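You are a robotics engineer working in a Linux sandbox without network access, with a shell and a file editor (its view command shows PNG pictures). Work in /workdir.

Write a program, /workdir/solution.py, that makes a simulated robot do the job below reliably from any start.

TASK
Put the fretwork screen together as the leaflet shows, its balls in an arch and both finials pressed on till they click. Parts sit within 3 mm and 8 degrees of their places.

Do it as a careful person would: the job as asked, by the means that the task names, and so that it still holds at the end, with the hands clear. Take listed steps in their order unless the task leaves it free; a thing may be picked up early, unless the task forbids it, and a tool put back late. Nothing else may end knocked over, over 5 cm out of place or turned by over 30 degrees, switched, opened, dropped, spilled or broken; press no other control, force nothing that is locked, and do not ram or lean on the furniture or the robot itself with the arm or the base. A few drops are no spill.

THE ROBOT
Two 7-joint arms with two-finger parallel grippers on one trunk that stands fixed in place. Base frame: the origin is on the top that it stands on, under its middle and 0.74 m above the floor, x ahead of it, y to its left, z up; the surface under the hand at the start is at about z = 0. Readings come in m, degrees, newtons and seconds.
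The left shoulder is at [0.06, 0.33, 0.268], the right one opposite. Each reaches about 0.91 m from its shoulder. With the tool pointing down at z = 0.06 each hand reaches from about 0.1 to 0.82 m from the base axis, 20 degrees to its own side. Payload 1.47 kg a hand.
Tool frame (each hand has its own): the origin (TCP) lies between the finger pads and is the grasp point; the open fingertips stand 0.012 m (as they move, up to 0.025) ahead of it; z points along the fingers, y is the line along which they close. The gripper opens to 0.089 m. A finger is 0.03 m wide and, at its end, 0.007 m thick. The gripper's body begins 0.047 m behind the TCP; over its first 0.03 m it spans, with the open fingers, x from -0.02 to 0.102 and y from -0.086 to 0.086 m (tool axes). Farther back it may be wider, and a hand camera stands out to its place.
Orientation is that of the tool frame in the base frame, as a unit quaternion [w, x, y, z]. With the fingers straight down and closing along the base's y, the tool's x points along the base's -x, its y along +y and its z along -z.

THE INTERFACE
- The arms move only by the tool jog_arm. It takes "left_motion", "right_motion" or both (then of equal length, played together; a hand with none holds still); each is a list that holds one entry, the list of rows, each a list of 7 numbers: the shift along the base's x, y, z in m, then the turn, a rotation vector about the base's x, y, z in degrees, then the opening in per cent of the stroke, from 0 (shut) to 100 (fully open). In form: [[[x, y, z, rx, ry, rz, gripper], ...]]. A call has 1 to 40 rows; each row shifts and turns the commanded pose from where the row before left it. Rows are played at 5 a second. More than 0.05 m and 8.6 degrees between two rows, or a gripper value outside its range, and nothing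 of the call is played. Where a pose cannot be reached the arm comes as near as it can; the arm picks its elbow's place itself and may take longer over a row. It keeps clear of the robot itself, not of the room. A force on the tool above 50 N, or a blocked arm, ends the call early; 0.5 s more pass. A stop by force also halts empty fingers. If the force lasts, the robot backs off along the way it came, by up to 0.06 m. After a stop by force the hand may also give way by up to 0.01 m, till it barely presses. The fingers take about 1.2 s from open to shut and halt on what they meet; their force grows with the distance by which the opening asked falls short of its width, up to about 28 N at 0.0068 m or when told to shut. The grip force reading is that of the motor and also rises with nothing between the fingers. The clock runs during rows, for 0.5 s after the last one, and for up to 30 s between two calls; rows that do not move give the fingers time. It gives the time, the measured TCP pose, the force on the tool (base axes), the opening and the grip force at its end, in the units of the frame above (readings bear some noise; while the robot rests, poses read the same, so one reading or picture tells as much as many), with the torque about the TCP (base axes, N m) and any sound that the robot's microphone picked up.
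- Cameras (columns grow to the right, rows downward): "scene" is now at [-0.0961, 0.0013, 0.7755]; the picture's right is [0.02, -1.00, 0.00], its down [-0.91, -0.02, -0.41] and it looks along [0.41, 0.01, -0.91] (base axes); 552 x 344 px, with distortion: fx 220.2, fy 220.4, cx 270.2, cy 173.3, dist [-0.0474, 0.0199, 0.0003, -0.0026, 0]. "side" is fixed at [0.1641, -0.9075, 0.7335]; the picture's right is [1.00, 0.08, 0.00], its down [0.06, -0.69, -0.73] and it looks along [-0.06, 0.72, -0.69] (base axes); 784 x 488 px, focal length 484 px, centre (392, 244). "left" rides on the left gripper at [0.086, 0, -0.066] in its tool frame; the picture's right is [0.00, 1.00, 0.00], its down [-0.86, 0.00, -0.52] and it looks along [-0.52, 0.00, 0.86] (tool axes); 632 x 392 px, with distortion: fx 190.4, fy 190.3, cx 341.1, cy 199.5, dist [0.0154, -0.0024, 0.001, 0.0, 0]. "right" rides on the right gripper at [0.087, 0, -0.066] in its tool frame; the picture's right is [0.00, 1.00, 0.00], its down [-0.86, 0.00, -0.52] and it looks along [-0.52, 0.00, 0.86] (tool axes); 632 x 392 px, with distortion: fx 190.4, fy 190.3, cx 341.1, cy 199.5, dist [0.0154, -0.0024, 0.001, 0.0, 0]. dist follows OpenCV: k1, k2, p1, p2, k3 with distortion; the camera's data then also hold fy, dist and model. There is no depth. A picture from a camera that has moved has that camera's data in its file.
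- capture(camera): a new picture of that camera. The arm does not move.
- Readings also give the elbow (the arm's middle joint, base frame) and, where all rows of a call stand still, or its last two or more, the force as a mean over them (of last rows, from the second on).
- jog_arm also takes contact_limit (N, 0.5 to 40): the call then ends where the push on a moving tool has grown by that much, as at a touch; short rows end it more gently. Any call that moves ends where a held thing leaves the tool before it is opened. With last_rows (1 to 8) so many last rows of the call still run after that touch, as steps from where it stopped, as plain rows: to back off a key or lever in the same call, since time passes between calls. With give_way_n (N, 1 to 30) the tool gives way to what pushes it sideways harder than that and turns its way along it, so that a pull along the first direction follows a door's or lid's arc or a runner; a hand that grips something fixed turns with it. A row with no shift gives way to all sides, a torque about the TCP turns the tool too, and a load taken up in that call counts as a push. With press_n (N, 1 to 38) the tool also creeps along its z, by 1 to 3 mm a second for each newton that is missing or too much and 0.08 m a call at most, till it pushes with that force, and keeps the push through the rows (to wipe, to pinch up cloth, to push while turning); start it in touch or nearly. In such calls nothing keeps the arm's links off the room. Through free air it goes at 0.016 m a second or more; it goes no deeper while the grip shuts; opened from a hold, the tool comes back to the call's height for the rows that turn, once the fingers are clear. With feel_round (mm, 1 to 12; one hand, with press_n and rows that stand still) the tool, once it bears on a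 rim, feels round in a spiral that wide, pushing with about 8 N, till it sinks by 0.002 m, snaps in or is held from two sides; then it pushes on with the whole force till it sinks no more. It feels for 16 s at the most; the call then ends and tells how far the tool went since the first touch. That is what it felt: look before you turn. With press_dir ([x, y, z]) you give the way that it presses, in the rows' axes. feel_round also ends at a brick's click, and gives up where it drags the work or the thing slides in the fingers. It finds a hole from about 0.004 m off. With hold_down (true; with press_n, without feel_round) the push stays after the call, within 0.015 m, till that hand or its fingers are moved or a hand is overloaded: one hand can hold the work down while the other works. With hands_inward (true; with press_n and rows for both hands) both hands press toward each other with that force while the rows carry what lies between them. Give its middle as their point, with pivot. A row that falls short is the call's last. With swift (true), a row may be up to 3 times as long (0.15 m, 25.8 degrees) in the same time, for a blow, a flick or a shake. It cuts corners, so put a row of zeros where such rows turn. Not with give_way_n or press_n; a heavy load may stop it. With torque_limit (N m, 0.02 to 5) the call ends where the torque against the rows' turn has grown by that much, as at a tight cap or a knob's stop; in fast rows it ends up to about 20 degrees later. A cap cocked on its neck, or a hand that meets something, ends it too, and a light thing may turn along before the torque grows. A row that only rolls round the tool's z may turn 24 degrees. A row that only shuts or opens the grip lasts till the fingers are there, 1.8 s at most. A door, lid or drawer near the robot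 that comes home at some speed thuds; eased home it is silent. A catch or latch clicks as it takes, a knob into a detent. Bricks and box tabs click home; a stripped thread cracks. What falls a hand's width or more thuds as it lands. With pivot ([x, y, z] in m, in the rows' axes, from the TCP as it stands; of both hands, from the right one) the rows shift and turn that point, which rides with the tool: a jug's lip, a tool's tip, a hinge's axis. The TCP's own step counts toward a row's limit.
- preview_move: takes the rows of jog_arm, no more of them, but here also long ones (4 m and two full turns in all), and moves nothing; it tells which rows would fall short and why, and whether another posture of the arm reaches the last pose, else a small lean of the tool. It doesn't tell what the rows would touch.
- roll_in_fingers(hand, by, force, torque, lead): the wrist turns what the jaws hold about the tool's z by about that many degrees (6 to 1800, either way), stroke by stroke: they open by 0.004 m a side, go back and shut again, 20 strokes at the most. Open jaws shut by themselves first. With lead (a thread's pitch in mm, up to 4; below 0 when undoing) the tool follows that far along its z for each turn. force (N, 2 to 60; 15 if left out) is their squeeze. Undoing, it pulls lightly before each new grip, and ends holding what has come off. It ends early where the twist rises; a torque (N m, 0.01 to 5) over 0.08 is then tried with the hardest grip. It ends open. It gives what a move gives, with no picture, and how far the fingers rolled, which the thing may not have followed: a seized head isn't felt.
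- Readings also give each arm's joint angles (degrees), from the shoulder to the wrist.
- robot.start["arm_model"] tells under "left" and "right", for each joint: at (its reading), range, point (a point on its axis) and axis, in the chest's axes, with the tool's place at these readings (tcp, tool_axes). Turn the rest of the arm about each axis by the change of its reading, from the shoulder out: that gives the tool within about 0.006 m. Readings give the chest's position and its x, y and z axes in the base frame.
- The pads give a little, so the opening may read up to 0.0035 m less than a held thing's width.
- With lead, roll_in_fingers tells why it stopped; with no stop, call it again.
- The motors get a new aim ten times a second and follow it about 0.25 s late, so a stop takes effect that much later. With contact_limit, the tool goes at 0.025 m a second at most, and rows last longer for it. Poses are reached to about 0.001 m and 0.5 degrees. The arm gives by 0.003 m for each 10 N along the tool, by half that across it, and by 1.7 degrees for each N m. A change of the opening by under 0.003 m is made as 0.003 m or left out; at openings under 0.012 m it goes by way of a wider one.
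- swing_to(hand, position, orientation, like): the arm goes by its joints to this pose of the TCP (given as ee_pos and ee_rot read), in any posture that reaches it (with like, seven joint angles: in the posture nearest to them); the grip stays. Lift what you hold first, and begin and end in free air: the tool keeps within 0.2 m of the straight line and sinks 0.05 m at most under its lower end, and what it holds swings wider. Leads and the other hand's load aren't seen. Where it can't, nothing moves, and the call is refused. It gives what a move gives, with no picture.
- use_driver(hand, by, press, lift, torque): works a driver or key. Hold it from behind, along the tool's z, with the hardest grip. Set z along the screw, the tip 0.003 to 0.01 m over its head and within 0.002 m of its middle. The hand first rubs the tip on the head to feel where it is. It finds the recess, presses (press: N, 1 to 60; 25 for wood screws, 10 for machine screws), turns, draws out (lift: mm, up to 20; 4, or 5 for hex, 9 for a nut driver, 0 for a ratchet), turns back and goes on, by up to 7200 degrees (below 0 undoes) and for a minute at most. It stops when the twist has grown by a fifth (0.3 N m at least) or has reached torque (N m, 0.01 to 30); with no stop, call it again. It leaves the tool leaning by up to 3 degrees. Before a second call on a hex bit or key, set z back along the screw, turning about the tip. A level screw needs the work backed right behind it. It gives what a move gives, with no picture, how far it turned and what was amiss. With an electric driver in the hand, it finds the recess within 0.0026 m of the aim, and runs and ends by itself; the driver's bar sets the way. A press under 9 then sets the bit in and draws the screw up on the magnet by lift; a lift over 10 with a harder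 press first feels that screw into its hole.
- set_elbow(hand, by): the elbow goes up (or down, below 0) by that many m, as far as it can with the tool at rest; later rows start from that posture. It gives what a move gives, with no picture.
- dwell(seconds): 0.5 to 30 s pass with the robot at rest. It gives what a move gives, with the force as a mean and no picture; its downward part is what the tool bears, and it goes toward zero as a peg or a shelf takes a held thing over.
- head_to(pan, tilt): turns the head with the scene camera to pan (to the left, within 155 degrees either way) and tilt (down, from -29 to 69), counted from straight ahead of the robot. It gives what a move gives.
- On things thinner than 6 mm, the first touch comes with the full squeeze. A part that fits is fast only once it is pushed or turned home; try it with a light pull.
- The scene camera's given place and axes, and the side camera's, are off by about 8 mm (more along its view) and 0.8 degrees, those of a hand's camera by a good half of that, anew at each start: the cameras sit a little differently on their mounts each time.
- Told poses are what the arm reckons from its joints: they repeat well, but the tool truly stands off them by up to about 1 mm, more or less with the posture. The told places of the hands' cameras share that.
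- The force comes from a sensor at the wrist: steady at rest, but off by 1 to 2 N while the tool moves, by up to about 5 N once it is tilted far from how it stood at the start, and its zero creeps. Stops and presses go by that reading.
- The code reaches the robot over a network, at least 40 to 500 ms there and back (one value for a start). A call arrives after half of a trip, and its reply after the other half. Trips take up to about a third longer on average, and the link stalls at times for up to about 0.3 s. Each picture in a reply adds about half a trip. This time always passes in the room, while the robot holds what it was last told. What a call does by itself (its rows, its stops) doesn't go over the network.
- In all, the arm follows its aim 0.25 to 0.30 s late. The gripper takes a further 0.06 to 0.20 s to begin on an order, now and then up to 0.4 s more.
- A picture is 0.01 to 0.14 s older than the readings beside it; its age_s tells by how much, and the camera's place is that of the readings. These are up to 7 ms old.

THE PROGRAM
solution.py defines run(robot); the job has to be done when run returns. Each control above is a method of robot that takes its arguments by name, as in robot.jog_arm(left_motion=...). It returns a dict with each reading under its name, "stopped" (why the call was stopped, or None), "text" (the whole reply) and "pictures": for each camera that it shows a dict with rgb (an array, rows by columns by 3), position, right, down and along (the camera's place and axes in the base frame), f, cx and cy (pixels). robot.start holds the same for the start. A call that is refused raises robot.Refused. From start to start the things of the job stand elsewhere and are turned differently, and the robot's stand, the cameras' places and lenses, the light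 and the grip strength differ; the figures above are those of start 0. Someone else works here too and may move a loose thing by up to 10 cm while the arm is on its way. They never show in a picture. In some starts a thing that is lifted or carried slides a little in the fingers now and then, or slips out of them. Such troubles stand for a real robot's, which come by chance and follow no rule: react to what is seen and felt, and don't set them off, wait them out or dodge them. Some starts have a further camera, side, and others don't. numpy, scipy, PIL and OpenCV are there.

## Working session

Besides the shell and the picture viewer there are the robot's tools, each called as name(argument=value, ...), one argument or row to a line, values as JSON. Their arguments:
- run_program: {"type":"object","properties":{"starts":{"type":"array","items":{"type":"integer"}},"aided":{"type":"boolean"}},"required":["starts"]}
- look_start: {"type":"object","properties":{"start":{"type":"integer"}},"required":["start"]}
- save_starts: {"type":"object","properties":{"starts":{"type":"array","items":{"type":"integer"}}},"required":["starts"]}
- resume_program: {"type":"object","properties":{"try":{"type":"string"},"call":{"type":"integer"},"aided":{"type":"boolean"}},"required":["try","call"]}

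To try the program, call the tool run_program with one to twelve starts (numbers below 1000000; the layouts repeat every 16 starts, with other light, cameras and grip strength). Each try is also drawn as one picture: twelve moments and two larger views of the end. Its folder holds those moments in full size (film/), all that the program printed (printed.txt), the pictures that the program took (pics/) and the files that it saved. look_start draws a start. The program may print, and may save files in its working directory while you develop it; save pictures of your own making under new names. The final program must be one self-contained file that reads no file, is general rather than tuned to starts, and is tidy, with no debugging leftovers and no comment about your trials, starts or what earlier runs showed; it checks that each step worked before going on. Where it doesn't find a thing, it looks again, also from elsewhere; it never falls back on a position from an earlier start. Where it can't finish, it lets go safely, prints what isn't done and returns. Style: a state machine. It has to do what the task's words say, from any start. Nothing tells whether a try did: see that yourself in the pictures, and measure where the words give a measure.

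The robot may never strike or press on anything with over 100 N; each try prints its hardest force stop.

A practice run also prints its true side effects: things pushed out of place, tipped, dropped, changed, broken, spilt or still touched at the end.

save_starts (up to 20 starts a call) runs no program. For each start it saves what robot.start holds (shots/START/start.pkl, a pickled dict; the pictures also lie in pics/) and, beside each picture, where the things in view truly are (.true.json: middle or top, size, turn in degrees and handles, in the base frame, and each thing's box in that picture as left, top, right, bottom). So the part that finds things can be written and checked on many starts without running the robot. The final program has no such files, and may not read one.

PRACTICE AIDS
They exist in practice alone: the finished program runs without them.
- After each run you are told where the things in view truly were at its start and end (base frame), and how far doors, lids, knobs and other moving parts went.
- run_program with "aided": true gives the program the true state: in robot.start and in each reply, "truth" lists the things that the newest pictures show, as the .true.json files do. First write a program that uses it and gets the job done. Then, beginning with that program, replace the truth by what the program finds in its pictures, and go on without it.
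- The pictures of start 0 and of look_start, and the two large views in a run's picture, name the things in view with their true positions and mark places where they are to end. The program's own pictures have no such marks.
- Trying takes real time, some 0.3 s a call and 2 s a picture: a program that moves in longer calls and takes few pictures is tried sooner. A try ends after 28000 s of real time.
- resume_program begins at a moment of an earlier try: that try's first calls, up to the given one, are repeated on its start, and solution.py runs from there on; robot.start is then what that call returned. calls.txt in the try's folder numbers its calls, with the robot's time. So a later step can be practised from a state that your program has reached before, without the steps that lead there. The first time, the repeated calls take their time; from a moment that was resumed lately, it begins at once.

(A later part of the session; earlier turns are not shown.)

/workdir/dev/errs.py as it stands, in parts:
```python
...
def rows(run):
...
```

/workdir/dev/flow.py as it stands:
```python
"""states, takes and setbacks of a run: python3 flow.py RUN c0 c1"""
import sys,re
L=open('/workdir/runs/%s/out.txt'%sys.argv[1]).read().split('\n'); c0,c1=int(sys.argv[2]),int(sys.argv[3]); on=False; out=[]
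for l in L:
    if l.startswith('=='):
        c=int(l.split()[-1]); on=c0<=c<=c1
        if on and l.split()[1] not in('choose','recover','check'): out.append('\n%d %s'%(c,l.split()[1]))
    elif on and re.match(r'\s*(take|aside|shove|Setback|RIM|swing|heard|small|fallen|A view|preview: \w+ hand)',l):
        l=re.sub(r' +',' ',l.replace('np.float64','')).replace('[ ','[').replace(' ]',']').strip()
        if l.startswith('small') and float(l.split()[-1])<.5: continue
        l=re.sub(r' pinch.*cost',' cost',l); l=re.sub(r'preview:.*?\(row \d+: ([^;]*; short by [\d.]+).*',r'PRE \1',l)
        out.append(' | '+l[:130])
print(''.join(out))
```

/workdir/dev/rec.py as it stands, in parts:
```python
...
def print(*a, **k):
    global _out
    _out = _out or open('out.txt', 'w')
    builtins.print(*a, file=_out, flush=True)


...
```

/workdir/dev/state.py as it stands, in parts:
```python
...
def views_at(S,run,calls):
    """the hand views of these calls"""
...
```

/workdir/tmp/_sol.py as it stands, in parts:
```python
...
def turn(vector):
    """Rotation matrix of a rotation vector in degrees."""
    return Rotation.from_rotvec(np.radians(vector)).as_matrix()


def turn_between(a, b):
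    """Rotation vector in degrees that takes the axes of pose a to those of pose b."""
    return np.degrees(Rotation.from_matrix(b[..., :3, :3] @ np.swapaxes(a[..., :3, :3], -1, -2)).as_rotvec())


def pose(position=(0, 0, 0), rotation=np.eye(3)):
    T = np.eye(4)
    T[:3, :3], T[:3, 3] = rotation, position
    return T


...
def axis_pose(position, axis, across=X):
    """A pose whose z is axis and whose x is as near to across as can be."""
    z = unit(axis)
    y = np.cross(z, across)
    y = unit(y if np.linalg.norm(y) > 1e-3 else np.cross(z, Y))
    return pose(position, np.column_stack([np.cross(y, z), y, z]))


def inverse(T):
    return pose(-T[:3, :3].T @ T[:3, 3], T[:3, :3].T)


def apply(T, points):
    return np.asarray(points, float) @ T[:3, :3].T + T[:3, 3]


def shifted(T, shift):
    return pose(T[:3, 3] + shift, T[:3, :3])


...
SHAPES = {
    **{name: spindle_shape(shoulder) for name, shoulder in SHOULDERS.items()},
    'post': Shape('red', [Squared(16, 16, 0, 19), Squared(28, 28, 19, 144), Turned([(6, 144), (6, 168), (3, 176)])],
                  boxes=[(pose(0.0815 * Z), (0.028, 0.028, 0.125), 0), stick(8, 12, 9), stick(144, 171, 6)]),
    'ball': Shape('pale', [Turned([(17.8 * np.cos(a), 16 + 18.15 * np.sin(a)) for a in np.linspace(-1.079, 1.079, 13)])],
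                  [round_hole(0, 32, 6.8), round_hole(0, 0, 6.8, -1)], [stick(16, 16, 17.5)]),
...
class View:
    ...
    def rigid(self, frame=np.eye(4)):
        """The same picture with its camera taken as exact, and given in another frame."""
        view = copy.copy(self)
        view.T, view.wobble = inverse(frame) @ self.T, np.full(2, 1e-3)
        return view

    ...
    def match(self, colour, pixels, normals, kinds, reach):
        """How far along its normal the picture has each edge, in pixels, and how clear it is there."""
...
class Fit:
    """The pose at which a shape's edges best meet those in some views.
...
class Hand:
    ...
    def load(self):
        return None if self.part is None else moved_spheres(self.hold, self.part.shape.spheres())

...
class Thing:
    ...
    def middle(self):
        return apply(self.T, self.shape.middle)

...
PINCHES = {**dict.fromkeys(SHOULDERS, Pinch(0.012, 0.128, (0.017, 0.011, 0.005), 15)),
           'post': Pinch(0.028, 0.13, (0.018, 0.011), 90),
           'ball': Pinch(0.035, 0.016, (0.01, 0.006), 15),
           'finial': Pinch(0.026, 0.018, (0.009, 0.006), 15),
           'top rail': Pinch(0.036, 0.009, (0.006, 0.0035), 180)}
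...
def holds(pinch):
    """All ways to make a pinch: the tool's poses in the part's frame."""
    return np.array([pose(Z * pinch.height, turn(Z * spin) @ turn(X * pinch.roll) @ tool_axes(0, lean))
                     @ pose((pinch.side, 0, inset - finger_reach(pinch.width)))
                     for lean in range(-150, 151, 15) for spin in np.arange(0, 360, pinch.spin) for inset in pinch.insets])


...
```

```bash
cd /workdir; cat src/00_head.py | sed -n 1,167p; cat dev/state.py; cat dev/holds.py
```

```text
"""Assemble the fretwork screen: spindles, posts, balls, top rail, finials.

Everything is found in pictures by fitting the parts' known shapes.  Moves are planned against a
model of the arms and of what has been seen.  The job is a state machine (class Job): each part is
found, taken, measured in the fingers, set in under force control and checked by eye.
Units are metres, degrees and newtons; poses are 4 x 4 matrices in the base frame.
"""
import collections
import copy
import functools
import itertools

import cv2
import numpy as np
from scipy.optimize import linear_sum_assignment
from scipy.sparse.csgraph import dijkstra
from scipy.spatial import KDTree
from scipy.spatial.transform import Rotation

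X, Y, Z = np.eye(3)


class Setback(Exception):
    """A step did not work; the state machine decides what to do next."""


# ----------------------------------------------------------------------------- geometry

def unit(v):
    v = np.asarray(v, float)
    return v / np.maximum(np.linalg.norm(v, axis=-1, keepdims=True), 1e-12)


def turn(vector):
    """Rotation matrix of a rotation vector in degrees."""
    return Rotation.from_rotvec(np.radians(vector)).as_matrix()


def turn_between(a, b):
    """Rotation vector in degrees that takes the axes of pose a to those of pose b."""
    return np.degrees(Rotation.from_matrix(b[..., :3, :3] @ np.swapaxes(a[..., :3, :3], -1, -2)).as_rotvec())


def pose(position=(0, 0, 0), rotation=np.eye(3)):
    T = np.eye(4)
    T[:3, :3], T[:3, 3] = rotation, position
    return T


def flat_pose(x, y, z, yaw):
    return pose((x, y, z), turn(Z * yaw))


def axis_pose(position, axis, across=X):
    """A pose whose z is axis and whose x is as near to across as can be."""
    z = unit(axis)
    y = np.cross(z, across)
    y = unit(y if np.linalg.norm(y) > 1e-3 else np.cross(z, Y))
    return pose(position, np.column_stack([np.cross(y, z), y, z]))


def inverse(T):
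    return pose(-T[:3, :3].T @ T[:3, 3], T[:3, :3].T)


def apply(T, points):
    return np.asarray(points, float) @ T[:3, :3].T + T[:3, 3]


def shifted(T, shift):
    return pose(T[:3, 3] + shift, T[:3, :3])


def between(a, b, share):
    return pose(a[:3, 3] + share * (b[:3, 3] - a[:3, 3]), turn(share * turn_between(a, b)) @ a[:3, :3])


def distance(a, b):
    return float(np.linalg.norm(a[:3, 3] - b[:3, 3]))


def angle(a, b):
    return float(np.degrees(np.arccos(np.clip(unit(a) @ unit(b), -1, 1))))


def yaw_of(T):
    return float(np.degrees(np.arctan2(T[1, 0], T[0, 0])))


def heading(yaw):
    yaw = np.radians(yaw)
    return np.stack([np.cos(yaw), np.sin(yaw), 0 * yaw], -1)


def tool_axes(yaw, lean=0.0):
    """Fingers down, the camera behind them as seen along yaw; lean tips them away from the camera."""
    return turn(Z * yaw) @ turn(-Y * lean) @ np.diag([-1.0, 1.0, -1.0])


def steps_between(a, b, shift, twist):
    return max(1, int(np.ceil(max(distance(a, b) / shift, np.linalg.norm(turn_between(a, b)) / twist) - 1e-6)))


def line_through(poses, shift=0.015, twist=6.0):
    """Closely spaced poses along the straight lines through the given ones."""
    line = [poses[0]]
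    for a, b in zip(poses, poses[1:]):
        n = steps_between(a, b, shift, twist)
        line += [between(a, b, (i + 1) / n) for i in range(n)]
    return np.array(line)


def beads(points, radius, spacing=None):
    """Spheres (x, y, z, r) strung along a line through the points."""
    points = np.array(points, float)
    centres = [points[0]]
        n = int(np.ceil(np.linalg.norm(b - a) / (spacing or 0.9 * radius)))
        centres += [a + (b - a) * (i + 1) / n for i in range(n)]
    return np.column_stack([centres, np.full(len(centres), radius)])


def moved_spheres(T, spheres):
    return np.column_stack([apply(T, spheres[:, :3]), spheres[:, 3]])


class Solid:
    """An obstacle: a box of the given size about a pose, grown by a radius."""

    def __init__(self, T, size=(0, 0, 0), radius=0.0):
        self.T, self.half, self.radius = T, np.asarray(size, float) / 2, radius
        span = np.abs(T[:3, :3]) @ self.half + radius
        self.low, self.high = T[:3, 3] - span, T[:3, 3] + span

    def distances(self, points):
        d = np.abs((points - self.T[:3, 3]) @ self.T[:3, :3]) - self.half
        return np.linalg.norm(np.maximum(d, 0), axis=-1) + np.minimum(d.max(-1), 0) - self.radius


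def slab(low, high):
    low, high = np.array(low, float), np.array(high, float)
    return Solid(pose((low + high) / 2), high - low)


def rod(a, b, radius):
    a, b = np.array(a, float), np.array(b, float)
    return Solid(axis_pose((a + b) / 2, b - a), (0, 0, np.linalg.norm(b - a)), radius)


FAR = 0.04      # clearances beyond this are all the same


def clearance(centres, radii, solids):
    """Least gap between each set of spheres (sets, spheres, 3) and the solids."""
    gaps = np.full(centres.shape[:2], FAR)
    low, high = centres.min(0) - radii[:, None] - FAR, centres.max(0) + radii[:, None] + FAR
    for solid in solids:
        near = np.flatnonzero(np.all((low < solid.high) & (high > solid.low), 1))
        if len(near):
            gaps[:, near] = np.minimum(gaps[:, near], solid.distances(centres[:, near]) - radii[near])
    return gaps.min(1)


def sphere_gap(a, radii_a, b, radii_b):
    """Least gap between sets of spheres a and b, set by set."""
    squares = (a * a).sum(-1)[..., :, None] + (b * b).sum(-1)[..., None, :] - 2 * a @ np.swapaxes(b, -1, -2)
    return (np.sqrt(np.maximum(squares, 0)) - radii_a[:, None] - radii_b).min((-1, -2))
from data import *
import os,io,contextlib
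def surveyed(S,run,fresh=False):
    """job with the bench as the survey of this run leaves it"""
    d='/workdir/runs/'+run; log=loadlog(d); cache='/workdir/tmp/sv_%s.pkl'%run
    class R(Fake):
        def note(s,*a): pass
    job=S.Job(R(log)); B=job.bench
    if fresh or not os.path.exists(cache):
        b,head,views,truth=survey_views(S,d); rail=coarse_rail(S,head)
        f=S.Fit(S.SHAPES['bottom rail'],S.plank_poses(views[:4],'red',S.SHAPES['bottom rail'].high,1,near=rail[:3,3],radius=.032)[0][1],views[:4],(8,8,.3,.1,.1,3),.012)
        T=f.T@S.flat_pose(0,0,0,180*(f.T[1,0]<0)); B.put('bottom rail',T); B.put('jig',T); B.edges=[(e,w,0) for e,w in S.table_edges(views)]
        B.put('leaflet',S.leaflet_pose([head])); B.put('leaflet',S.leaflet_pose(views,B.of_kind('leaflet')[0].T[:2,3],(.045,.04),.003))
        with contextlib.redirect_stdout(io.StringIO()): B.review(views)
        pickle.dump(([(t.kind,t.T) for t in B.things],B.edges),open(cache,'wb')); job.views=views
    things,B.edges=pickle.load(open(cache,'rb')); B.things=[S.Thing(*t) for t in things]; B.surveyed=True
    for h in job.body.hands: h.rail=B.rail.T
    return job
def build_up(S,job,step):
    B=job.bench
    for seat in B.seats:
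        if seat.step<step:
            p=B.loose(seat.kind)[0]; p.T=B.rail.T@seat.place; p.seat=seat; seat.part=p; seat.home=True
def at(S,run,call):
    """job with the bench and readings as at the last 'choose' before this call"""
    log=loadlog('/workdir/runs/'+run)
    class R(Fake):
        def note(s,*a): pass
        def preview_move(s,**k): return {'text':''}
    job=S.Job(R(log)); B=job.bench; n=0; note=None; truth={}
    for name,kw,r in log[1:]:
        if name=='note':
            if kw[0]=='correction': job.body.hands[kw[1]=='right'].correction=kw[2]
            if kw[0]=='bench' and sum(k[0] in S.PART_KINDS for k in kw[1])==15: note=kw
            continue
        n+=1
        if n>call: break
        if isinstance(r,dict): job.body.readings.update({k:v for k,v in r.items() if k!='pictures'})
    B.things=[]; B.edges=note[2]; B.surveyed=True
    for kind,T,seat in note[1]:
        t=S.Thing(kind,T); B.things.append(t)
        if seat is not None: t.seat=B.seats[seat]; t.seat.part=t; t.seat.home=True
    for h in job.body.hands: h.rail=B.rail.T
    return job
def views_at(S,run,calls):
    """the hand views of these calls"""
    log=loadlog('/workdir/runs/'+run); b=S.Body(Fake(log),S.Bench()); n=0; out=[]
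    for c in ('scene','left','right'): b.view(c,b.robot.start['pictures'][c])
    for name,kw,r in log[1:]:
        if name=='note':
            if kw[0]=='correction': h=b.hands[kw[1]=='right']; h.correction=kw[2]; h.wobble=(.6,.1)
            continue
        n+=1
        if n>max(calls): break
        if isinstance(r,str): continue
        if name=='capture':
            c=kw['camera']
            if c!='scene' and (n in calls or n<45):
                pic=unpack(r)['pictures'][c]; b.robot.capture=lambda camera,pic=pic:{'pictures':{camera:pic}}; v=b.hands[c=='right'].look(); v.truth=r.get('truth',[])
                if n in calls: out.append(v)
        else: b.readings.update(r)
    return out
"""true change of the hold (tool frame) against the hold assumed before each measurement"""
from errs import *
import glob,os
out=[]
for d in sorted(glob.glob('/workdir/runs/02[5-9]_*')+glob.glob('/workdir/runs/03*_*')):
    if not os.path.exists(d+'/log.pkl'): continue
    run=d.split('/')[-1]
    for e in rows(run):
        if e['tag']!='hold' or e['t'] is None or e['kind'] in S.SMALL_PARTS: continue
        prior=e['extra'][0]; sh=S.SHAPES[e['kind']]; R=prior[:3,:3]
        pm=S.apply(prior,sh.middle); t=e['t']
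        out.append(dict(run=run,call=e['call'],kind=e['kind'],prior_err=1000*(t['centre']-pm),fit_err=1000*(t['centre']-e['m']),moved=1000*(e['m']-pm),
                        tilt_true=t['tilt'],tilt_prior=S.angle(prior[:3,2],S.Z),tilt_fit=S.angle(e['T'][:3,2],S.Z),z=t['centre'][2]))
pickle.dump(out,open('/workdir/tmp/holds.pkl','wb'))
print(len(out))
np.set_printoptions(precision=1)
for o in out:
    if max(np.linalg.norm(o[k]) for k in('prior_err','fit_err','moved'))>3:
        print(o['run'],o['call'],o['kind'][:8],'z %.3f'%o['z'],'true-prior',o['prior_err'],'true-fit',o['fit_err'],'tilt true %s prior %.1f fit %.1f'%(o['tilt_true'],o['tilt_prior'],o['tilt_fit']))
```

```bash
cd /workdir/dev; python3 flow.py 031_start59 160 300 | cut -c1-210 | head -120
```

```text
167 place | RIM | RIM | Setback: the low spindle is not in its seat
228 search | fallen low spindle [0.0995 -0.2515 0.0181] 101.0 0.56
244 fetch | take low spindle left lean 15 cost 145 opening 0.034 z [-0.25 -0.06 -0.97] yaw 15 q [-1. -28. 13. 145. 12. 76. 20.]
255 place
270 fetch | take middle spindle left lean 15 cost 115 opening 0.034 z [-0.07 -0.24 -0.97] yaw 75 q [-6. -58. -3. 164. 11. 80. 65.]
282 place
294 fetch | take middle spindle left lean 0 cost 63 opening 0.034 z [-0. 0.01 -1.] yaw 30 q [-3. -59. -1. 164. -2. 75. 26.]
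```

```bash
cd /workdir/dev; cat > /tmp/h1.py <<'E'
import pickle,numpy as np
o=pickle.load(open('/workdir/tmp/holds.pkl','rb'))
np.set_printoptions(precision=2,suppress=True)
import collections
g=collections.defaultdict(list)
prev=None;n=0
for e in o:
    if prev and prev['run']==e['run'] and e['call']-prev['call']<=14 and prev['kind']==e['kind'] and not (prev['z']<0.1 and n>=1 and e['call']-prev['call']>12): n+=1
    else: n=0
    prev=e
    k='spindle' if 'spindle' in e['kind'] else e['kind']
    g[k,min(n,4),e['z']<0.12].append(e)
for k in sorted(g):
    v=g[k]; p=np.array([np.linalg.norm(e['prior_err'][:2]) for e in v]); f=np.array([np.linalg.norm(e['fit_err'][:2]) for e in v])
    pz=np.array([abs(e['prior_err'][2]) for e in v]); fz=np.array([abs(e['fit_err'][2]) for e in v])
    print(k,len(v),'xy prior',np.percentile(p,[50,90,100]),'fit',np.percentile(f,[50,90,100]),' z prior',np.percentile(pz,[50,90,100]),'fit',np.percentile(fz,[50,90,100]))
E
python3 /tmp/h1.py; grep -c RIM ../runs/03*/out.txt ../runs/029*/out.txt
```

```text
('post', 0, False) 92 xy prior [0.66 1.37 7.27] fit [0.88 1.51 2.77]  z prior [ 0.37  1.06 26.43] fit [ 0.48  1.22 15.01]
('post', 0, True) 1 xy prior [1.75 1.75 1.75] fit [2.17 2.17 2.17]  z prior [0.99 0.99 0.99] fit [0.75 0.75 0.75]
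('post', 1, False) 2 xy prior [1.46 2.47 2.73] fit [1.19 2.   2.2 ]  z prior [ 7.87 13.41 14.8 ] fit [ 7.8  13.3  14.67]
('post', 1, True) 91 xy prior [0.85 1.35 2.23] fit [0.75 1.33 2.28]  z prior [0.54 1.34 9.99] fit [0.55 1.55 9.59]
('post', 2, False) 2 xy prior [0.93 1.11 1.15] fit [0.88 1.07 1.11]  z prior [11.64 13.43 13.88] fit [11.39 13.37 13.86]
('post', 2, True) 1 xy prior [0.17 0.17 0.17] fit [0.08 0.08 0.08]  z prior [0.36 0.36 0.36] fit [0.24 0.24 0.24]
('post', 3, True) 2 xy prior [1.52 1.7  1.75] fit [1.52 1.83 1.91]  z prior [11.75 13.93 14.47] fit [11.48 13.67 14.22]
('post', 4, False) 5 xy prior [1.55 1.81 1.83] fit [1.21 1.65 1.68]  z prior [13.73 14.31 14.5 ] fit [ 0.4  14.34 14.51]
('post', 4, True) 4 xy prior [1.57 2.14 2.37] fit [1.53 1.75 1.82]  z prior [ 7.14 14.06 14.1 ] fit [ 7.11 14.23 14.35]
('spindle', 0, False) 235 xy prior [0.97 1.79 3.26] fit [1.15 2.01 3.04]  z prior [0.77 1.38 3.16] fit [0.79 1.47 3.1 ]
('spindle', 1, True) 235 xy prior [0.95 1.8  3.3 ] fit [1.18 2.16 3.85]  z prior [1.18 1.6  3.13] fit [1.24 1.69 2.94]
('spindle', 2, False) 15 xy prior [2.09 2.87 3.82] fit [2.02 2.74 3.4 ]  z prior [1.05 2.21 2.77] fit [1.11 2.17 2.78]
('spindle', 3, True) 15 xy prior [1.44 2.51 3.29] fit [1.51 3.18 9.11]  z prior [1.21 2.08 2.35] fit [1.22 2.07 2.36]
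('spindle', 4, False) 10 xy prior [2.34 6.31 8.51] fit [2.34 4.78 6.25]  z prior [ 1.47  3.26 12.29] fit [ 1.44 12.3  13.4 ]
('spindle', 4, True) 9 xy prior [1.73 3.82 5.96] fit [0.88 3.92 6.01]  z prior [ 1.93  4.6  13.28] fit [ 2.04  4.78 13.11]
('top rail', 0, False) 43 xy prior [0.61 1.1  1.32] fit [0.92 2.43 3.06]  z prior [0.28 0.73 2.35] fit [0.47 1.31 1.9 ]
('top rail', 0, True) 12 xy prior [0.43 1.17 1.29] fit [0.74 1.36 1.96]  z prior [0.24 0.72 7.65] fit [0.41 0.77 1.11]
('top rail', 1, False) 43 xy prior [1.08 1.98 2.71] fit [0.94 1.49 2.47]  z prior [0.23 1.63 2.  ] fit [0.27 0.52 2.02]
('top rail', 1, True) 12 xy prior [0.58 1.43 1.92] fit [0.62 1.7  1.96]  z prior [0.51 0.82 1.13] fit [0.27 1.05 1.32]
../runs/030_start40/out.txt:0
../runs/030_start41/out.txt:1
../runs/030_start42/out.txt:1
../runs/030_start43/out.txt:0
../runs/030_start44/out.txt:0
../runs/030_start45/out.txt:1
../runs/030_start46/out.txt:0
../runs/030_start47/out.txt:0
../runs/030_start48/out.txt:0
../runs/030_start49/out.txt:0
../runs/030_start50/out.txt:0
../runs/030_start51/out.txt:0
../runs/031_start44/out.txt:0
../runs/031_start51/out.txt:0
../runs/031_start52/out.txt:0
../runs/031_start53/out.txt:2
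../runs/031_start54/out.txt:2
../runs/031_start55/out.txt:0
../runs/031_start56/out.txt:0
../runs/031_start57/out.txt:2
../runs/031_start58/out.txt:0
../runs/031_start59/out.txt:2
../runs/029_start13/out.txt:0
../runs/029_start16/out.txt:0
../runs/029_start18/out.txt:0
../runs/029_start20/out.txt:0
../runs/029_start22/out.txt:3
../runs/029_start24/out.txt:0
../runs/029_start25/out.txt:0
../runs/029_start3/out.txt:0
../runs/029_start31/out.txt:0
../runs/029_start39/out.txt:1
```

```bash
cd /workdir; cat src/30_vision.py
```

```text
# ----------------------------------------------------------------------------- pictures

STEPS = 4096            # to the unit, in a compact image


def ramp(values, low, high):
    return np.clip((values - low) / (high - low), 0, 1)


def camera_pose(picture):
    axes = np.column_stack([picture['right'], picture['down'], picture['along']])
    return pose(picture['position'], Rotation.from_matrix(axes).as_matrix())


def twist_pose(twist):
    return pose(twist[:3], Rotation.from_rotvec(twist[3:]).as_matrix())


def hues(rgb):
    """Two colour ratios that do not change with brightness: red to green, green to blue."""
    return -np.diff(np.log(cv2.GaussianBlur(rgb.astype(np.float32), (0, 0), 0.8) + 6), axis=-1)


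def compact(image):
    """An image of values within 8 either way, in half the memory."""
    return np.rint(np.clip(image, -7.9, 7.9) * STEPS).astype(np.int16)


def sample(image, pixels):
    """A compact image's values at pixel positions, zero outside."""
    flat = pixels.reshape(-1, 2).astype(np.float32)
    padded = np.resize(flat, (len(flat) // 512 + 1, 512, 2))
    values = cv2.remap(image, padded, None, cv2.INTER_LINEAR).reshape((-1,) + image.shape[2:])
    return values[:len(flat)].reshape(pixels.shape[:-1] + image.shape[2:]) / np.float32(STEPS)


class View:
    """A picture with its camera, its colours judged against the table's, and what the robot hides in it."""

    def __init__(self, picture, T, wobble):
        self.rgb, self.T, self.wobble = np.asarray(picture['rgb']), T, np.array(wobble)
        self.focal = np.array([picture['f'], picture.get('fy', picture['f'])])
        self.centre = np.array([picture['cx'], picture['cy']])
        self.lens = picture.get('dist', [0] * 5)
        self.robot = np.full(self.rgb.shape[:2], 9.0, np.float32)
        self.colours, self.masks, self.flows = None, {}, {}

    @property
    def eye(self):
        return self.T[:3, 3]

    def rigid(self, frame=np.eye(4)):
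        """The same picture with its camera taken as exact, and given in another frame."""
        view = copy.copy(self)
        view.T, view.wobble = inverse(frame) @ self.T, np.full(2, 1e-3)
        return view

    def pixels(self, seen):
        """Pixel positions of points given in the camera's frame."""
        x, y = np.moveaxis(seen[..., :2] / np.maximum(seen[..., 2:], 1e-3), -1, 0)
        r2, (k1, k2, p1, p2, k3) = np.minimum(x * x + y * y, 6), self.lens
        gain = 1 + r2 * (k1 + r2 * (k2 + r2 * k3))
        return np.stack([x * gain + 2 * p1 * x * y + p2 * (r2 + 2 * x * x),
                         y * gain + 2 * p2 * x * y + p1 * (r2 + 2 * y * y)], -1) * self.focal + self.centre

    def project(self, points):
        """Pixel positions of points, and whether they are in the picture and not behind the robot."""
        seen = apply(inverse(self.T), points)
        pixels = self.pixels(seen)
        return pixels, self.shows(seen, pixels)

    def shows(self, seen, pixels):
        inside = np.all((pixels > 2) & (pixels < np.array(self.robot.shape[::-1]) - 3), -1) & (seen[..., 2] > 0.02)
        column, row = np.moveaxis(np.rint(pixels * inside[..., None]).astype(int), -1, 0)
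        return inside & (self.robot[row, column] > np.linalg.norm(seen, axis=-1) - 0.002)

    def hide(self, spheres):
        """Note what lies behind the spheres."""
        centres = apply(inverse(self.T), spheres[:, :3])
        ranges = np.linalg.norm(centres, axis=1)
        for i in np.argsort(-ranges):
            if centres[i, 2] > spheres[i, 3] * 1.1 + 0.1 * ranges[i]:
                radius = spheres[i, 3] / np.sqrt(1 - (spheres[i, 3] / ranges[i]) ** 2)
                rim = self.pixels(apply(axis_pose(centres[i], centres[i]), radius * ring(12)))
                cv2.fillConvexPoly(self.robot, np.rint(np.clip(rim, -3000, 3000)).astype(np.int32), float(ranges[i]))
        self.robot = cv2.erode(self.robot, np.ones((3, 3), np.uint8))

    def table_colour(self):
        """The commonest light colour on the table before the robot, and on how many pixels that rests."""
        pixels, shown = self.project(np.stack(np.meshgrid(np.arange(0, 0.5, 0.008), np.arange(-0.5, 0.5, 0.008), [0]), -1))
        rgb = 255 * sample(compact(cv2.GaussianBlur(self.rgb / 255, (0, 0), 1.5)), pixels[shown])
        rgb = rgb[rgb.max(1, initial=0) < 235]
        if len(rgb) < 100:
            return np.zeros(2), 0
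        ratios = -np.diff(np.log(rgb[rgb.mean(1) > 0.6 * np.percentile(rgb.mean(1), 80)] + 6))
        white = np.percentile(ratios, 30, axis=0)
        for _ in range(4):
            alike = np.linalg.norm((ratios - white) / [0.04, 0.08], axis=1) < 1
            white = np.median(ratios[alike], 0) if alike.any() else white
        return white, int(alike.sum())

    def balance(self, white):
        """Sort the picture's colours, given the table's."""
        redder, yellower = np.moveaxis(hues(self.rgb) - white.astype(np.float32), -1, 0)
        wall = ramp(yellower - 2 * redder, 0.14, 0.24) * ramp(yellower, 0.2, 0.3)
        red = ramp(redder, 0.22, 0.34)
        glaring = ramp(cv2.blur(self.rgb.max(-1).astype(np.float32), (3, 3)), 215, 240) * ramp(yellower, 0.02, 0.09)
        tinted, rest = np.maximum(ramp(redder + 0.3 * yellower, 0.08, 0.15), glaring), (1 - red) * (1 - wall)
        self.masks = {'red': compact(red), 'wall': compact(wall), 'pale': compact(tinted * rest), 'plain': compact((1 - tinted) * rest)}
        rgb = self.rgb * np.exp([-white[0], 0, white[1]]) / np.percentile(self.rgb[..., 1], 80)
        self.colours = compact(cv2.GaussianBlur(rgb @ np.array([[0.33, 1.4, 0], [0.34, -1.4, 1.0], [0.33, 0, -1.0]]), (0, 0), 0.6))

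    def flow(self, blur):
        """The direction of the edges round each pixel as a doubled angle, of length 1 at clear edges."""
        if blur not in self.flows:
            dx, dy = (cv2.Sobel(self.colours, cv2.CV_32F, *order, scale=0.125 / STEPS) for order in ((1, 0), (0, 1)))
            xx, xy, yy = ((a * b).sum(-1) for a, b in ((dx, dx), (dx, dy), (dy, dy)))
            flow = np.dstack([xx - yy, 2 * xy]) / (cv2.GaussianBlur(xx + yy, (0, 0), 1.0) + 0.025 ** 2)[..., None]
            self.flows[blur] = compact(cv2.GaussianBlur(np.clip(flow, -1.2, 1.2), (0, 0), blur))
        return self.flows[blur]

    def edges(self, shape, T, solids=()):
        """The visible edge points of a shape at a pose in the camera's frame, with their pixels and normals."""
        eye = inverse(T)[:3, 3]
        points, normals, kinds = shape.outline(eye)
        seen, planes = apply(T, points), normals @ T[:3, :3].T
        pixels = self.pixels(seen)
        keep = self.shows(seen, pixels)
        if len(solids):
            keep &= ~hidden(self.eye, apply(self.T, seen), solids)
        return seen[keep], pixels[keep], unit(planes[keep, :2]), kinds[keep]

    def match(self, colour, pixels, normals, kinds, reach):
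        """How far along its normal the picture has each edge, in pixels, and how clear it is there."""
        offsets = np.arange(-np.ceil(reach.max()) - 2, np.ceil(reach.max()) + 2.1, 0.5)
        places = pixels[:, None] + offsets[:, None] * normals[:, None]
        colours, own = sample(self.colours, places), sample(self.masks[colour], places)
        change = colours[:, 5:-3] - colours[:, 3:-5]
        within, beyond, offsets = own[:, :-8], own[:, 8:], offsets[4:-4]
        gate = np.select([kinds[:, None] == HOLE, kinds[:, None] == SHARP],
                         [np.where(change[..., 0] > 0, 1.0, 0.15), 0.1 + 0.6 * within * beyond],
                         (0.15 + 0.85 * within) * (1 - 0.4 * beyond))
        strength = np.linalg.norm(change, axis=-1)
        peaks = (strength[:, 1:-1] >= strength[:, :-2]) & (strength[:, 1:-1] > strength[:, 2:])
        merit = peaks * (np.sqrt(strength) * gate * np.exp(-0.7 * (offsets / reach[:, None]) ** 2)
                         * (np.abs(offsets) <= reach[:, None]))[:, 1:-1]
        rows, best = np.arange(len(pixels)), merit.argmax(1) + 1
        before, peak, after = (strength[rows, best + i] for i in (-1, 0, 1))
        shift = np.clip(0.25 * (before - after) / np.minimum(before - 2 * peak + after, -1e-6), -0.5, 0.5)
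        return offsets[best] + shift, (merit.max(1) > 0) * ramp(peak, 0.015, 0.06) * np.minimum(1.6 * gate[rows, best], 1)


def hidden(eye, points, solids):
    """Which points one of the solids hides from the eye."""
    blocked = np.zeros(len(points), bool)
    if len(points):
        low, high = np.minimum(points.min(0), eye), np.maximum(points.max(0), eye)
        ends = points + 0.003 * unit(eye - points)
        for solid in solids:
            if np.all(low < solid.high) and np.all(high > solid.low):
                start, half = (eye - solid.T[:3, 3]) @ solid.T[:3, :3], solid.half + 0.9 * solid.radius
                way = (ends - eye) @ solid.T[:3, :3] + 1e-12
                a, b = (-half - start) / way, (half - start) / way
                blocked |= np.maximum(np.minimum(a, b).max(1), 0) < np.minimum(np.maximum(a, b).min(1), 1)
    return blocked


class Fit:
    """The pose at which a shape's edges best meet those in some views.

    spread: how far the pose may be off, three shifts in mm and three turns in degrees about the pivot.
    mount: the same for a camera mount that all the views share.  Each view may also wobble on its own."""

    def __init__(self, shape, T, views, spread, reach=0.004, solids=(), pivot=None, mount=(1e-3,) * 6):
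        self.shape, self.views, self.solids, self.first = shape, views, solids, T
        self.pivot = apply(T, shape.middle) if pivot is None else pivot
        scale = np.repeat([1e-3, np.pi / 180], 3)
        spreads = np.concatenate([spread * scale, mount * scale] + [np.repeat(v.wobble, 3) * scale for v in views])
        self.state = np.zeros(len(spreads))
        for share in (1, 1, 0.6, 0.4, 0.25, 0.1, 0.1):
            self.solve(reach * share, spreads)
        self.mount = twist_pose(self.state[6:12])
        self.judge()

    @property
    def T(self):
        return shifted(twist_pose(self.state[:6]) @ shifted(self.first, -self.pivot), self.pivot)

    def camera(self, i):
        return self.views[i].T @ twist_pose(self.state[6:12] + self.state[12 + 6 * i:18 + 6 * i])

    def edges(self, i):
        return self.views[i].edges(self.shape, inverse(self.camera(i)) @ self.T, self.solids)

    def solve(self, reach, spreads):
        matches = []
        for i, view in enumerate(self.views):
            seen, pixels, normals, kinds = self.edges(i)
            if len(seen) > 3:
                gain = view.focal[0] / seen[:, 2]
                span = np.clip(reach * gain, 2, 16)
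                offsets, trust = view.match(self.shape.colour, pixels, normals, kinds, span)
                pull = gain[:, None] * np.column_stack([normals, -(normals * seen[:, :2]).sum(1) / seen[:, 2]])
                camera, J = self.camera(i), np.zeros((len(seen), len(spreads)))
                J[:, :3] = pull @ camera[:3, :3].T
                J[:, 3:6] = np.cross(apply(camera, seen) - self.pivot - self.state[:3], J[:, :3])
                J[:, 6:12] = J[:, 12 + 6 * i:18 + 6 * i] = -np.hstack([pull, np.cross(seen, pull)])
                matches.append((J * spreads, offsets, trust, span))
        if matches:
            J, offsets, trust, span = (np.concatenate(column) for column in zip(*matches))
            step = np.zeros(len(spreads))
            for width in (1.0, 0.5, 0.3, 0.25):
                weights = trust / (1 + ((offsets - J @ step) / (width * span)) ** 2) ** 2
                step = np.linalg.solve(J.T * weights @ J + np.eye(len(step)), J.T * weights @ offsets - self.state / spreads)
            self.state += step * spreads

    def judge(self):
        """seen: how many edge points show; quality: their share that the pictures bear out."""
        self.seen, borne = 0, 0.0
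        for i, view in enumerate(self.views):
            _, pixels, normals, kinds = self.edges(i)
            pixels, normals, kinds = (a[kinds != SHARP] for a in (pixels, normals, kinds))
            if len(pixels) > 3:
                offsets, trust = view.match(self.shape.colour, pixels, normals, kinds, np.full(len(pixels), 2.0))
                aligned = ramp((sample(view.flow(0.6), pixels + offsets[:, None] * normals) * doubled(normals)).sum(1), 0.1, 0.5)
                self.seen += len(pixels)
                borne += (trust * aligned * ramp(np.abs(offsets), 1.5, 0.7)).sum()
        self.quality = borne / max(self.seen, 20)


def doubled(normals):
    x, y = np.moveaxis(normals, -1, 0)
    return np.stack([x * x - y * y, 2 * x * y], -1)
```

```bash
cd /workdir/dev; cat errs.py; python3 - <<'E'
import pickle,numpy as np
np.set_printoptions(precision=1,suppress=True)
o=pickle.load(open('/workdir/tmp/holds.pkl','rb'))
for e in o:
    if e['kind']=='post' and max(abs(e['prior_err'][2]),abs(e['fit_err'][2]))>4: print(e['run'],e['call'],'z %.3f'%e['z'],e['prior_err'],e['fit_err'])
E
cd ../runs; python3 - <<'E'
import glob,re,numpy as np,collections
g=collections.defaultdict(list)
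for f in glob.glob('02[5-9]_*/out.txt')+glob.glob('03*/out.txt'):
    L=open(f).read().split('\n'); kind=None
    for i,l in enumerate(L):
        if l.startswith('   set '): kind=re.match(r'   set (.*) cost',l).group(1)
        if l.startswith('   lowered'):
            s=float(l.split()[2]); rim=any('RIM' in x for x in L[i+1:i+4])
            g['spindle' if 'spindle' in kind else kind,rim].append(1000*s)
for k in sorted(g): print(k,len(g[k]),np.percentile(g[k],[0,5,50,95,100]).round(1), np.sort(g[k]).round(1) if len(g[k])<30 else np.sort(g[k])[-6:].round(1))
E
```

```text
"""estimate minus truth for noted fits, no pictures needed: python3 dev/errs.py 022_start1 240 270"""
from viz import *
S=build.load()
def rows(run):
    log=loadlog('/workdir/runs/'+run); n=0; truth=[]; last=dict(log[0][2]); cam=None
    for name,kw,r in log[1:]:
        if name=='note':
            if kw[0]=='fit':
                tag,kind,T=kw[1:4]; m=S.apply(T,S.SHAPES[kind].middle); ts=[t for t in truth if kind in t['name']]
                t=min(ts,key=lambda t:np.linalg.norm(m-t['centre'])) if ts else None
                tool=S.pose(last[cam+'_ee_pos'],S.Rotation.from_quat(np.roll(last[cam+'_ee_rot'],-1)).as_matrix())
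                yield dict(call=n,tag=tag,kind=kind,T=T,m=m,t=t,tool=tool,side=cam,extra=kw[4:])
            continue
        n+=1
        if isinstance(r,str): continue
        if name=='capture': truth=r.get('truth',[]); cam=kw['camera']
        else: last.update(r)
if __name__=='__main__':
    for e in rows(sys.argv[1]):
        if int(sys.argv[2])<=e['call']<=int(sys.argv[3]):
            t=e['t']; print(e['call'],e['tag'],e['kind'],e['m'].round(4),'err',t and (1000*(e['m']-t['centre'])).round(1),'tilt %.1f'%S.angle(e['T'][:3,2],S.Z),t and t['tilt'],'yaw %.1f'%S.yaw_of(e['T']),t and t['yaw'])
028_start8 291 z 0.149 [ -6.7   2.8 -26.4] [ -0.2   1.6 -15. ]
028_start8 296 z 0.160 [  2.6   0.7 -14.8] [  2.1   0.6 -14.7]
028_start8 304 z 0.161 [  1.   -0.6 -13.9] [  1.   -0.5 -13.9]
028_start8 312 z 0.095 [  1.3  -0.1 -14.5] [  1.7   0.8 -14.2]
028_start8 318 z 0.161 [  0.9   1.6 -14.5] [  0.7   0.  -14.5]
028_start8 326 z 0.095 [  1.    0.5 -14.1] [  1.1   1.5 -14.4]
028_start8 332 z 0.161 [  1.2   1.4 -14. ] [  1.   -0.2 -14.1]
028_start8 340 z 0.095 [  1.2  -2.1 -14. ] [  1.3  -0.7 -13.9]
028_start8 346 z 0.161 [  1.   -0.9 -13.7] [ 0.8 -0.9  0.4]
029_start39 295 z 0.165 [ 0.9 -0.3 -9.6] [ 1.   0.3 -9.5]
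029_start39 301 z 0.095 [  0.9   0.7 -10. ] [ 0.5  0.5 -9.6]
029_start39 307 z 0.166 [ 0.5  0.5 -9.4] [ 0.4  0.5 -8.9]
029_start39 314 z 0.095 [ 1.7  0.3 -9. ] [ 1.1  0.3 -8.7]
031_start55 318 z 0.161 [ -1.4  -1.  -14.3] [-0.6 -0.4 -0.3]
('ball', False) 243 [-2.7 -2.1  0.   1.8  2.5] [2.1 2.1 2.1 2.2 2.4 2.5]
('finial', False) 111 [-1.6 -1.2 -0.1  0.6  1.4] [0.6 0.6 0.6 0.6 0.7 1.4]
('post', False) 93 [-6.5 -4.6 -0.5  0.5  5.2] [0.5 0.5 0.5 0.8 3.4 5.2]
('post', True) 5 [ 6.1  7.7 14.2 18.  18.9] [ 6.1 14.1 14.2 14.6 18.9]
('spindle', False) 235 [-4.9 -1.3 -0.6  0.4  6.4] [1.  1.3 1.7 1.9 2.6 6.4]
('spindle', True) 24 [ 2.4 13.6 17.6 18.4 21.4] [ 2.4 13.  17.1 17.1 17.2 17.2 17.3 17.3 17.4 17.4 17.5 17.6 17.6 17.7
 17.7 17.8 18.  18.2 18.2 18.2 18.3 18.4 18.4 21.4]
('top rail', False) 55 [-1.1 -0.9  0.   2.   2.4] [1.8 1.8 2.  2.  2.1 2.4]
```

```bash
cd /workdir/dev; cat > holdset.py <<'E'
"""collect hold measurements of long parts with pictures: per run a list of sequences"""
from state import *
import errs,glob,sys
S=errs.S
def seqs(run):
    out=[];cur=None
    for e in errs.rows(run):
        if e['tag']=='sight': cur=None
        if e['tag']=='hold' and e['kind'] not in S.SMALL_PARTS and e['t'] is not None:
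            if cur is None: cur=[]; out.append(cur)
            cur.append(e)
    return out
def with_views(run,qs):
    calls=[e['call'] for q in qs for e in q]
    if not calls: return
    vs=dict(zip(sorted(calls),views_at(S,run,set(calls))))
    for q in qs:
        for e in q: e['view']=vs[e['call']]
E
cat > /tmp/h2.py <<'E'
import sys; sys.path.insert(0,'/workdir/dev')
from holdset import *
np.set_printoptions(precision=2,suppress=True,linewidth=200)
for run,c0,c1 in (('031_start59',160,215),('028_start8',285,360),('029_start39',290,316),('031_start55',310,330)):
    qs=[q for q in seqs(run) if c0<=q[0]['call']<=c1]; with_views(run,qs)
    for q in qs:
        first=S.inverse(q[0]['tool'])@q[0]['extra'][0]; kind=q[0]['kind']; sh=S.SHAPES[kind]
        for e in q:
            v=e['view'].rigid(e['view'].tool); h=S.PINCHES[kind].height
            F=lambda T:S.Fit(sh,T,[v],(1,.7,1,.4,1.2,.4),.004,pivot=S.apply(T,S.Z*h))
            prior=S.inverse(e['tool'])@e['extra'][0]
            true=S.inverse(e['tool'])@S.axis_pose(np.array(e['t']['centre'])-S.Z*sh.middle[2],S.Z,e['T'][:3,0])
            print(run,e['call'],kind,'z %.3f'%e['t']['centre'][2],'first %.2f prior %.2f true %.2f'%(F(first).quality,F(prior).quality,F(true).quality),'slides',np.array([F(true@S.pose(S.Z*d/1000)).quality for d in range(-20,21,4)]))
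E
python3 /tmp/h2.py
```

```text
031_start59 172 low spindle z 0.162 first 0.58 prior 0.58 true 0.65 slides [0.4  0.36 0.45 0.43 0.63 0.65 0.52 0.47 0.38 0.41 0.41]
031_start59 179 low spindle z 0.104 first 0.44 prior 0.44 true 0.49 slides [0.3  0.28 0.31 0.51 0.47 0.49 0.4  0.42 0.4  0.43 0.43]
031_start59 185 low spindle z 0.163 first 0.60 prior 0.60 true 0.68 slides [0.38 0.35 0.44 0.59 0.62 0.68 0.59 0.51 0.37 0.35 0.42]
031_start59 192 low spindle z 0.086 first 0.30 prior 0.34 true 0.39 slides [0.24 0.26 0.3  0.3  0.41 0.39 0.3  0.26 0.3  0.33 0.33]
031_start59 198 low spindle z 0.166 first 0.46 prior 0.39 true 0.37 slides [0.53 0.5  0.47 0.44 0.41 0.37 0.35 0.32 0.3  0.27 0.31]
031_start59 203 low spindle z 0.178 first 0.58 prior 0.56 true 0.61 slides [0.42 0.46 0.56 0.58 0.61 0.61 0.53 0.48 0.4  0.39 0.36]
031_start59 208 low spindle z 0.105 first 0.45 prior 0.48 true 0.51 slides [0.37 0.37 0.42 0.51 0.51 0.51 0.45 0.43 0.44 0.42 0.4 ]
028_start8 291 post z 0.149 first 0.19 prior 0.19 true 0.21 slides [0.22 0.26 0.22 0.22 0.21 0.21 0.21 0.22 0.21 0.21 0.21]
028_start8 296 post z 0.160 first 0.19 prior 0.54 true 0.72 slides [0.47 0.51 0.55 0.61 0.71 0.72 0.53 0.54 0.49 0.47 0.43]
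028_start8 304 post z 0.161 first 0.24 prior 0.53 true 0.71 slides [0.54 0.59 0.58 0.62 0.72 0.71 0.68 0.57 0.53 0.48 0.44]
028_start8 312 post z 0.095 first 0.25 prior 0.51 true 0.64 slides [0.4  0.46 0.48 0.5  0.58 0.64 0.61 0.51 0.48 0.47 0.43]
028_start8 318 post z 0.161 first 0.29 prior 0.51 true 0.75 slides [0.52 0.57 0.58 0.62 0.72 0.75 0.72 0.64 0.55 0.52 0.47]
028_start8 326 post z 0.095 first 0.20 prior 0.55 true 0.66 slides [0.41 0.48 0.48 0.53 0.57 0.66 0.65 0.56 0.53 0.52 0.48]
028_start8 332 post z 0.161 first 0.27 prior 0.52 true 0.72 slides [0.51 0.48 0.54 0.58 0.67 0.72 0.67 0.58 0.53 0.49 0.4 ]
028_start8 340 post z 0.095 first 0.19 prior 0.52 true 0.68 slides [0.45 0.52 0.51 0.54 0.68 0.68 0.64 0.57 0.53 0.49 0.45]
028_start8 346 post z 0.161 first 0.27 prior 0.52 true 0.74 slides [0.53 0.56 0.57 0.61 0.72 0.74 0.71 0.58 0.52 0.5  0.46]
028_start8 351 post z 0.175 first 0.26 prior 0.76 true 0.76 slides [0.52 0.57 0.55 0.61 0.73 0.76 0.72 0.63 0.56 0.52 0.49]
028_start8 358 post z 0.114 first 0.22 prior 0.66 true 0.65 slides [0.45 0.5  0.49 0.54 0.63 0.65 0.62 0.59 0.54 0.51 0.48]
028_start8 364 post z 0.175 first 0.26 prior 0.77 true 0.76 slides [0.51 0.56 0.55 0.61 0.77 0.76 0.7  0.6  0.55 0.53 0.49]
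028_start8 372 post z 0.095 first 0.23 prior 0.70 true 0.71 slides [0.46 0.5  0.52 0.55 0.65 0.71 0.67 0.59 0.53 0.5  0.46]
029_start39 295 post z 0.165 first 0.55 prior 0.55 true 0.74 slides [0.59 0.62 0.67 0.73 0.75 0.74 0.7  0.59 0.59 0.58 0.55]
029_start39 301 post z 0.095 first 0.57 prior 0.58 true 0.75 slides [0.65 0.68 0.68 0.73 0.73 0.75 0.72 0.58 0.55 0.55 0.52]
029_start39 307 post z 0.166 first 0.57 prior 0.60 true 0.75 slides [0.55 0.62 0.6  0.67 0.76 0.75 0.72 0.61 0.59 0.59 0.56]
029_start39 314 post z 0.095 first 0.54 prior 0.58 true 0.69 slides [0.57 0.6  0.7  0.72 0.72 0.69 0.69 0.57 0.55 0.54 0.51]
031_start55 318 post z 0.161 first 0.52 prior 0.52 true 0.81 slides [0.45 0.49 0.59 0.59 0.73 0.81 0.78 0.58 0.57 0.54 0.49]
031_start55 323 post z 0.174 first 0.53 prior 0.81 true 0.81 slides [0.44 0.49 0.59 0.6  0.73 0.81 0.8  0.58 0.56 0.54 0.48]
031_start55 329 post z 0.095 first 0.52 prior 0.74 true 0.74 slides [0.45 0.52 0.53 0.61 0.65 0.74 0.67 0.58 0.55 0.54 0.48]
```

```bash
cd /workdir/dev; cat > /tmp/h3.py <<'E'
import sys,itertools; sys.path.insert(0,'/workdir/dev')
from holdset import *
import cv2; cv2.setNumThreads(1)
runs=[d.split('/')[-1] for d in sorted(glob.glob('/workdir/runs/02[89]_*')+glob.glob('/workdir/runs/03*_*')) if os.path.exists(d+'/log.pkl')][int(sys.argv[1])::2]
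res=[]
for run in runs:
    qs=seqs(run); with_views(run,qs)
    for q in qs:
        first=S.inverse(q[0]['tool'])@q[0]['extra'][0]; kind=q[0]['kind']; sh=S.SHAPES[kind]; h=S.PINCHES[kind].height
        for e in q:
            v=e['view'].rigid(e['view'].tool); spread=np.array((1,.7,1,.4,1.2,.4))
            pivot=S.apply(first,S.Z*h); base=S.Fit(sh,first,[v],spread,.004,pivot=pivot)
            err=lambda T:1000*(S.apply(e['tool']@T,sh.middle)-e['t']['centre'])
            alts=[]
            for slide,tip in itertools.product(np.outer((0,4,8,12,-4,-9,-15),e['tool'][2,:3])*[-.001,0,-.001],(0,-6,6,-14,14)):
                T=S.pose(pivot+slide,S.turn(S.Y*tip))@S.shifted(first,-pivot)
                f=S.Fit(sh,T,[v],spread*(2,1,2,1,2,1),.004,pivot=pivot+slide); alts.append((f.quality,err(f.T),S.turn_between(first,f.T)[1]))
            res.append(dict(run=run,call=e['call'],kind=kind,z=e['t']['centre'][2],q=base.quality,err=err(base.T),err0=err(first),alts=alts))
            del e['view']
    pickle.dump(res,open('/workdir/tmp/h3_%s.pkl'%sys.argv[1],'wb'))
E
export OMP_NUM_THREADS=1 OPENBLAS_NUM_THREADS=1; (timeout 560 python3 /tmp/h3.py 0 & timeout 560 python3 /tmp/h3.py 1; wait); python3 - <<'E'
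import pickle,numpy as np
np.set_printoptions(precision=1,suppress=True,linewidth=200)
R=sum((pickle.load(open('/workdir/tmp/h3_%d.pkl'%i,'rb')) for i in (0,1)),[]); print(len(R))
for r in R:
    b=max(r['alts'],key=lambda a:a[0]); g=b[0]-r['q']
    if g>0.13 and not(r['run']=='028_start8' and r['call']>300): print(r['run'],r['call'],r['kind'][:6],'z %.2f q %.2f gain %.2f'%(r['z'],r['q'],g),'base err',r['err'],'alt err',b[1],'tip %.1f'%b[2])
E
```

```text
689
028_start12 151 low sp z 0.17 q 0.52 gain 0.20 base err [0.  1.3 0.6] alt err [-2.   5.1  1.3] tip 4.7
031_start55 318 post z 0.16 q 0.52 gain 0.29 base err [ 1.1  0.6 13.7] alt err [0.6 0.4 0.3] tip -0.1
031_start55 323 post z 0.17 q 0.52 gain 0.29 base err [ 0.3 -0.1 14.2] alt err [ 0.  -0.1  0.8] tip -0.3
031_start55 329 post z 0.10 q 0.52 gain 0.22 base err [ 0.6 -0.  14. ] alt err [-0.2  0.   0.4] tip 0.1
031_start59 192 low sp z 0.09 q 0.31 gain 0.13 base err [ 0.3 -0.9  2.2] alt err [-3.4 -1.5 -1.5] tip -2.5
028_start8 291 post z 0.15 q 0.19 gain 0.20 base err [ 6.  -2.2 26.5] alt err [ 0.3 -1.6 14.8] tip -9.3
028_start8 296 post z 0.16 q 0.19 gain 0.20 base err [ 1.8 -1.2 27.3] alt err [-2.4 -0.7 14.6] tip -7.5
029_start39 295 post z 0.17 q 0.55 gain 0.21 base err [-1.  -0.3  9.5] alt err [-0.3 -0.3  1.1] tip -0.5
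029_start39 301 post z 0.10 q 0.57 gain 0.20 base err [-0.5 -0.5  9.7] alt err [-0.3 -0.4  1.7] tip -0.6
029_start39 307 post z 0.17 q 0.58 gain 0.21 base err [-0.4 -0.5  9.5] alt err [-0.9 -0.5  0.3] tip -0.0
029_start39 314 post z 0.10 q 0.54 gain 0.23 base err [-1.4 -0.3 10.1] alt err [-1.3 -0.3  0.9] tip 1.2
```

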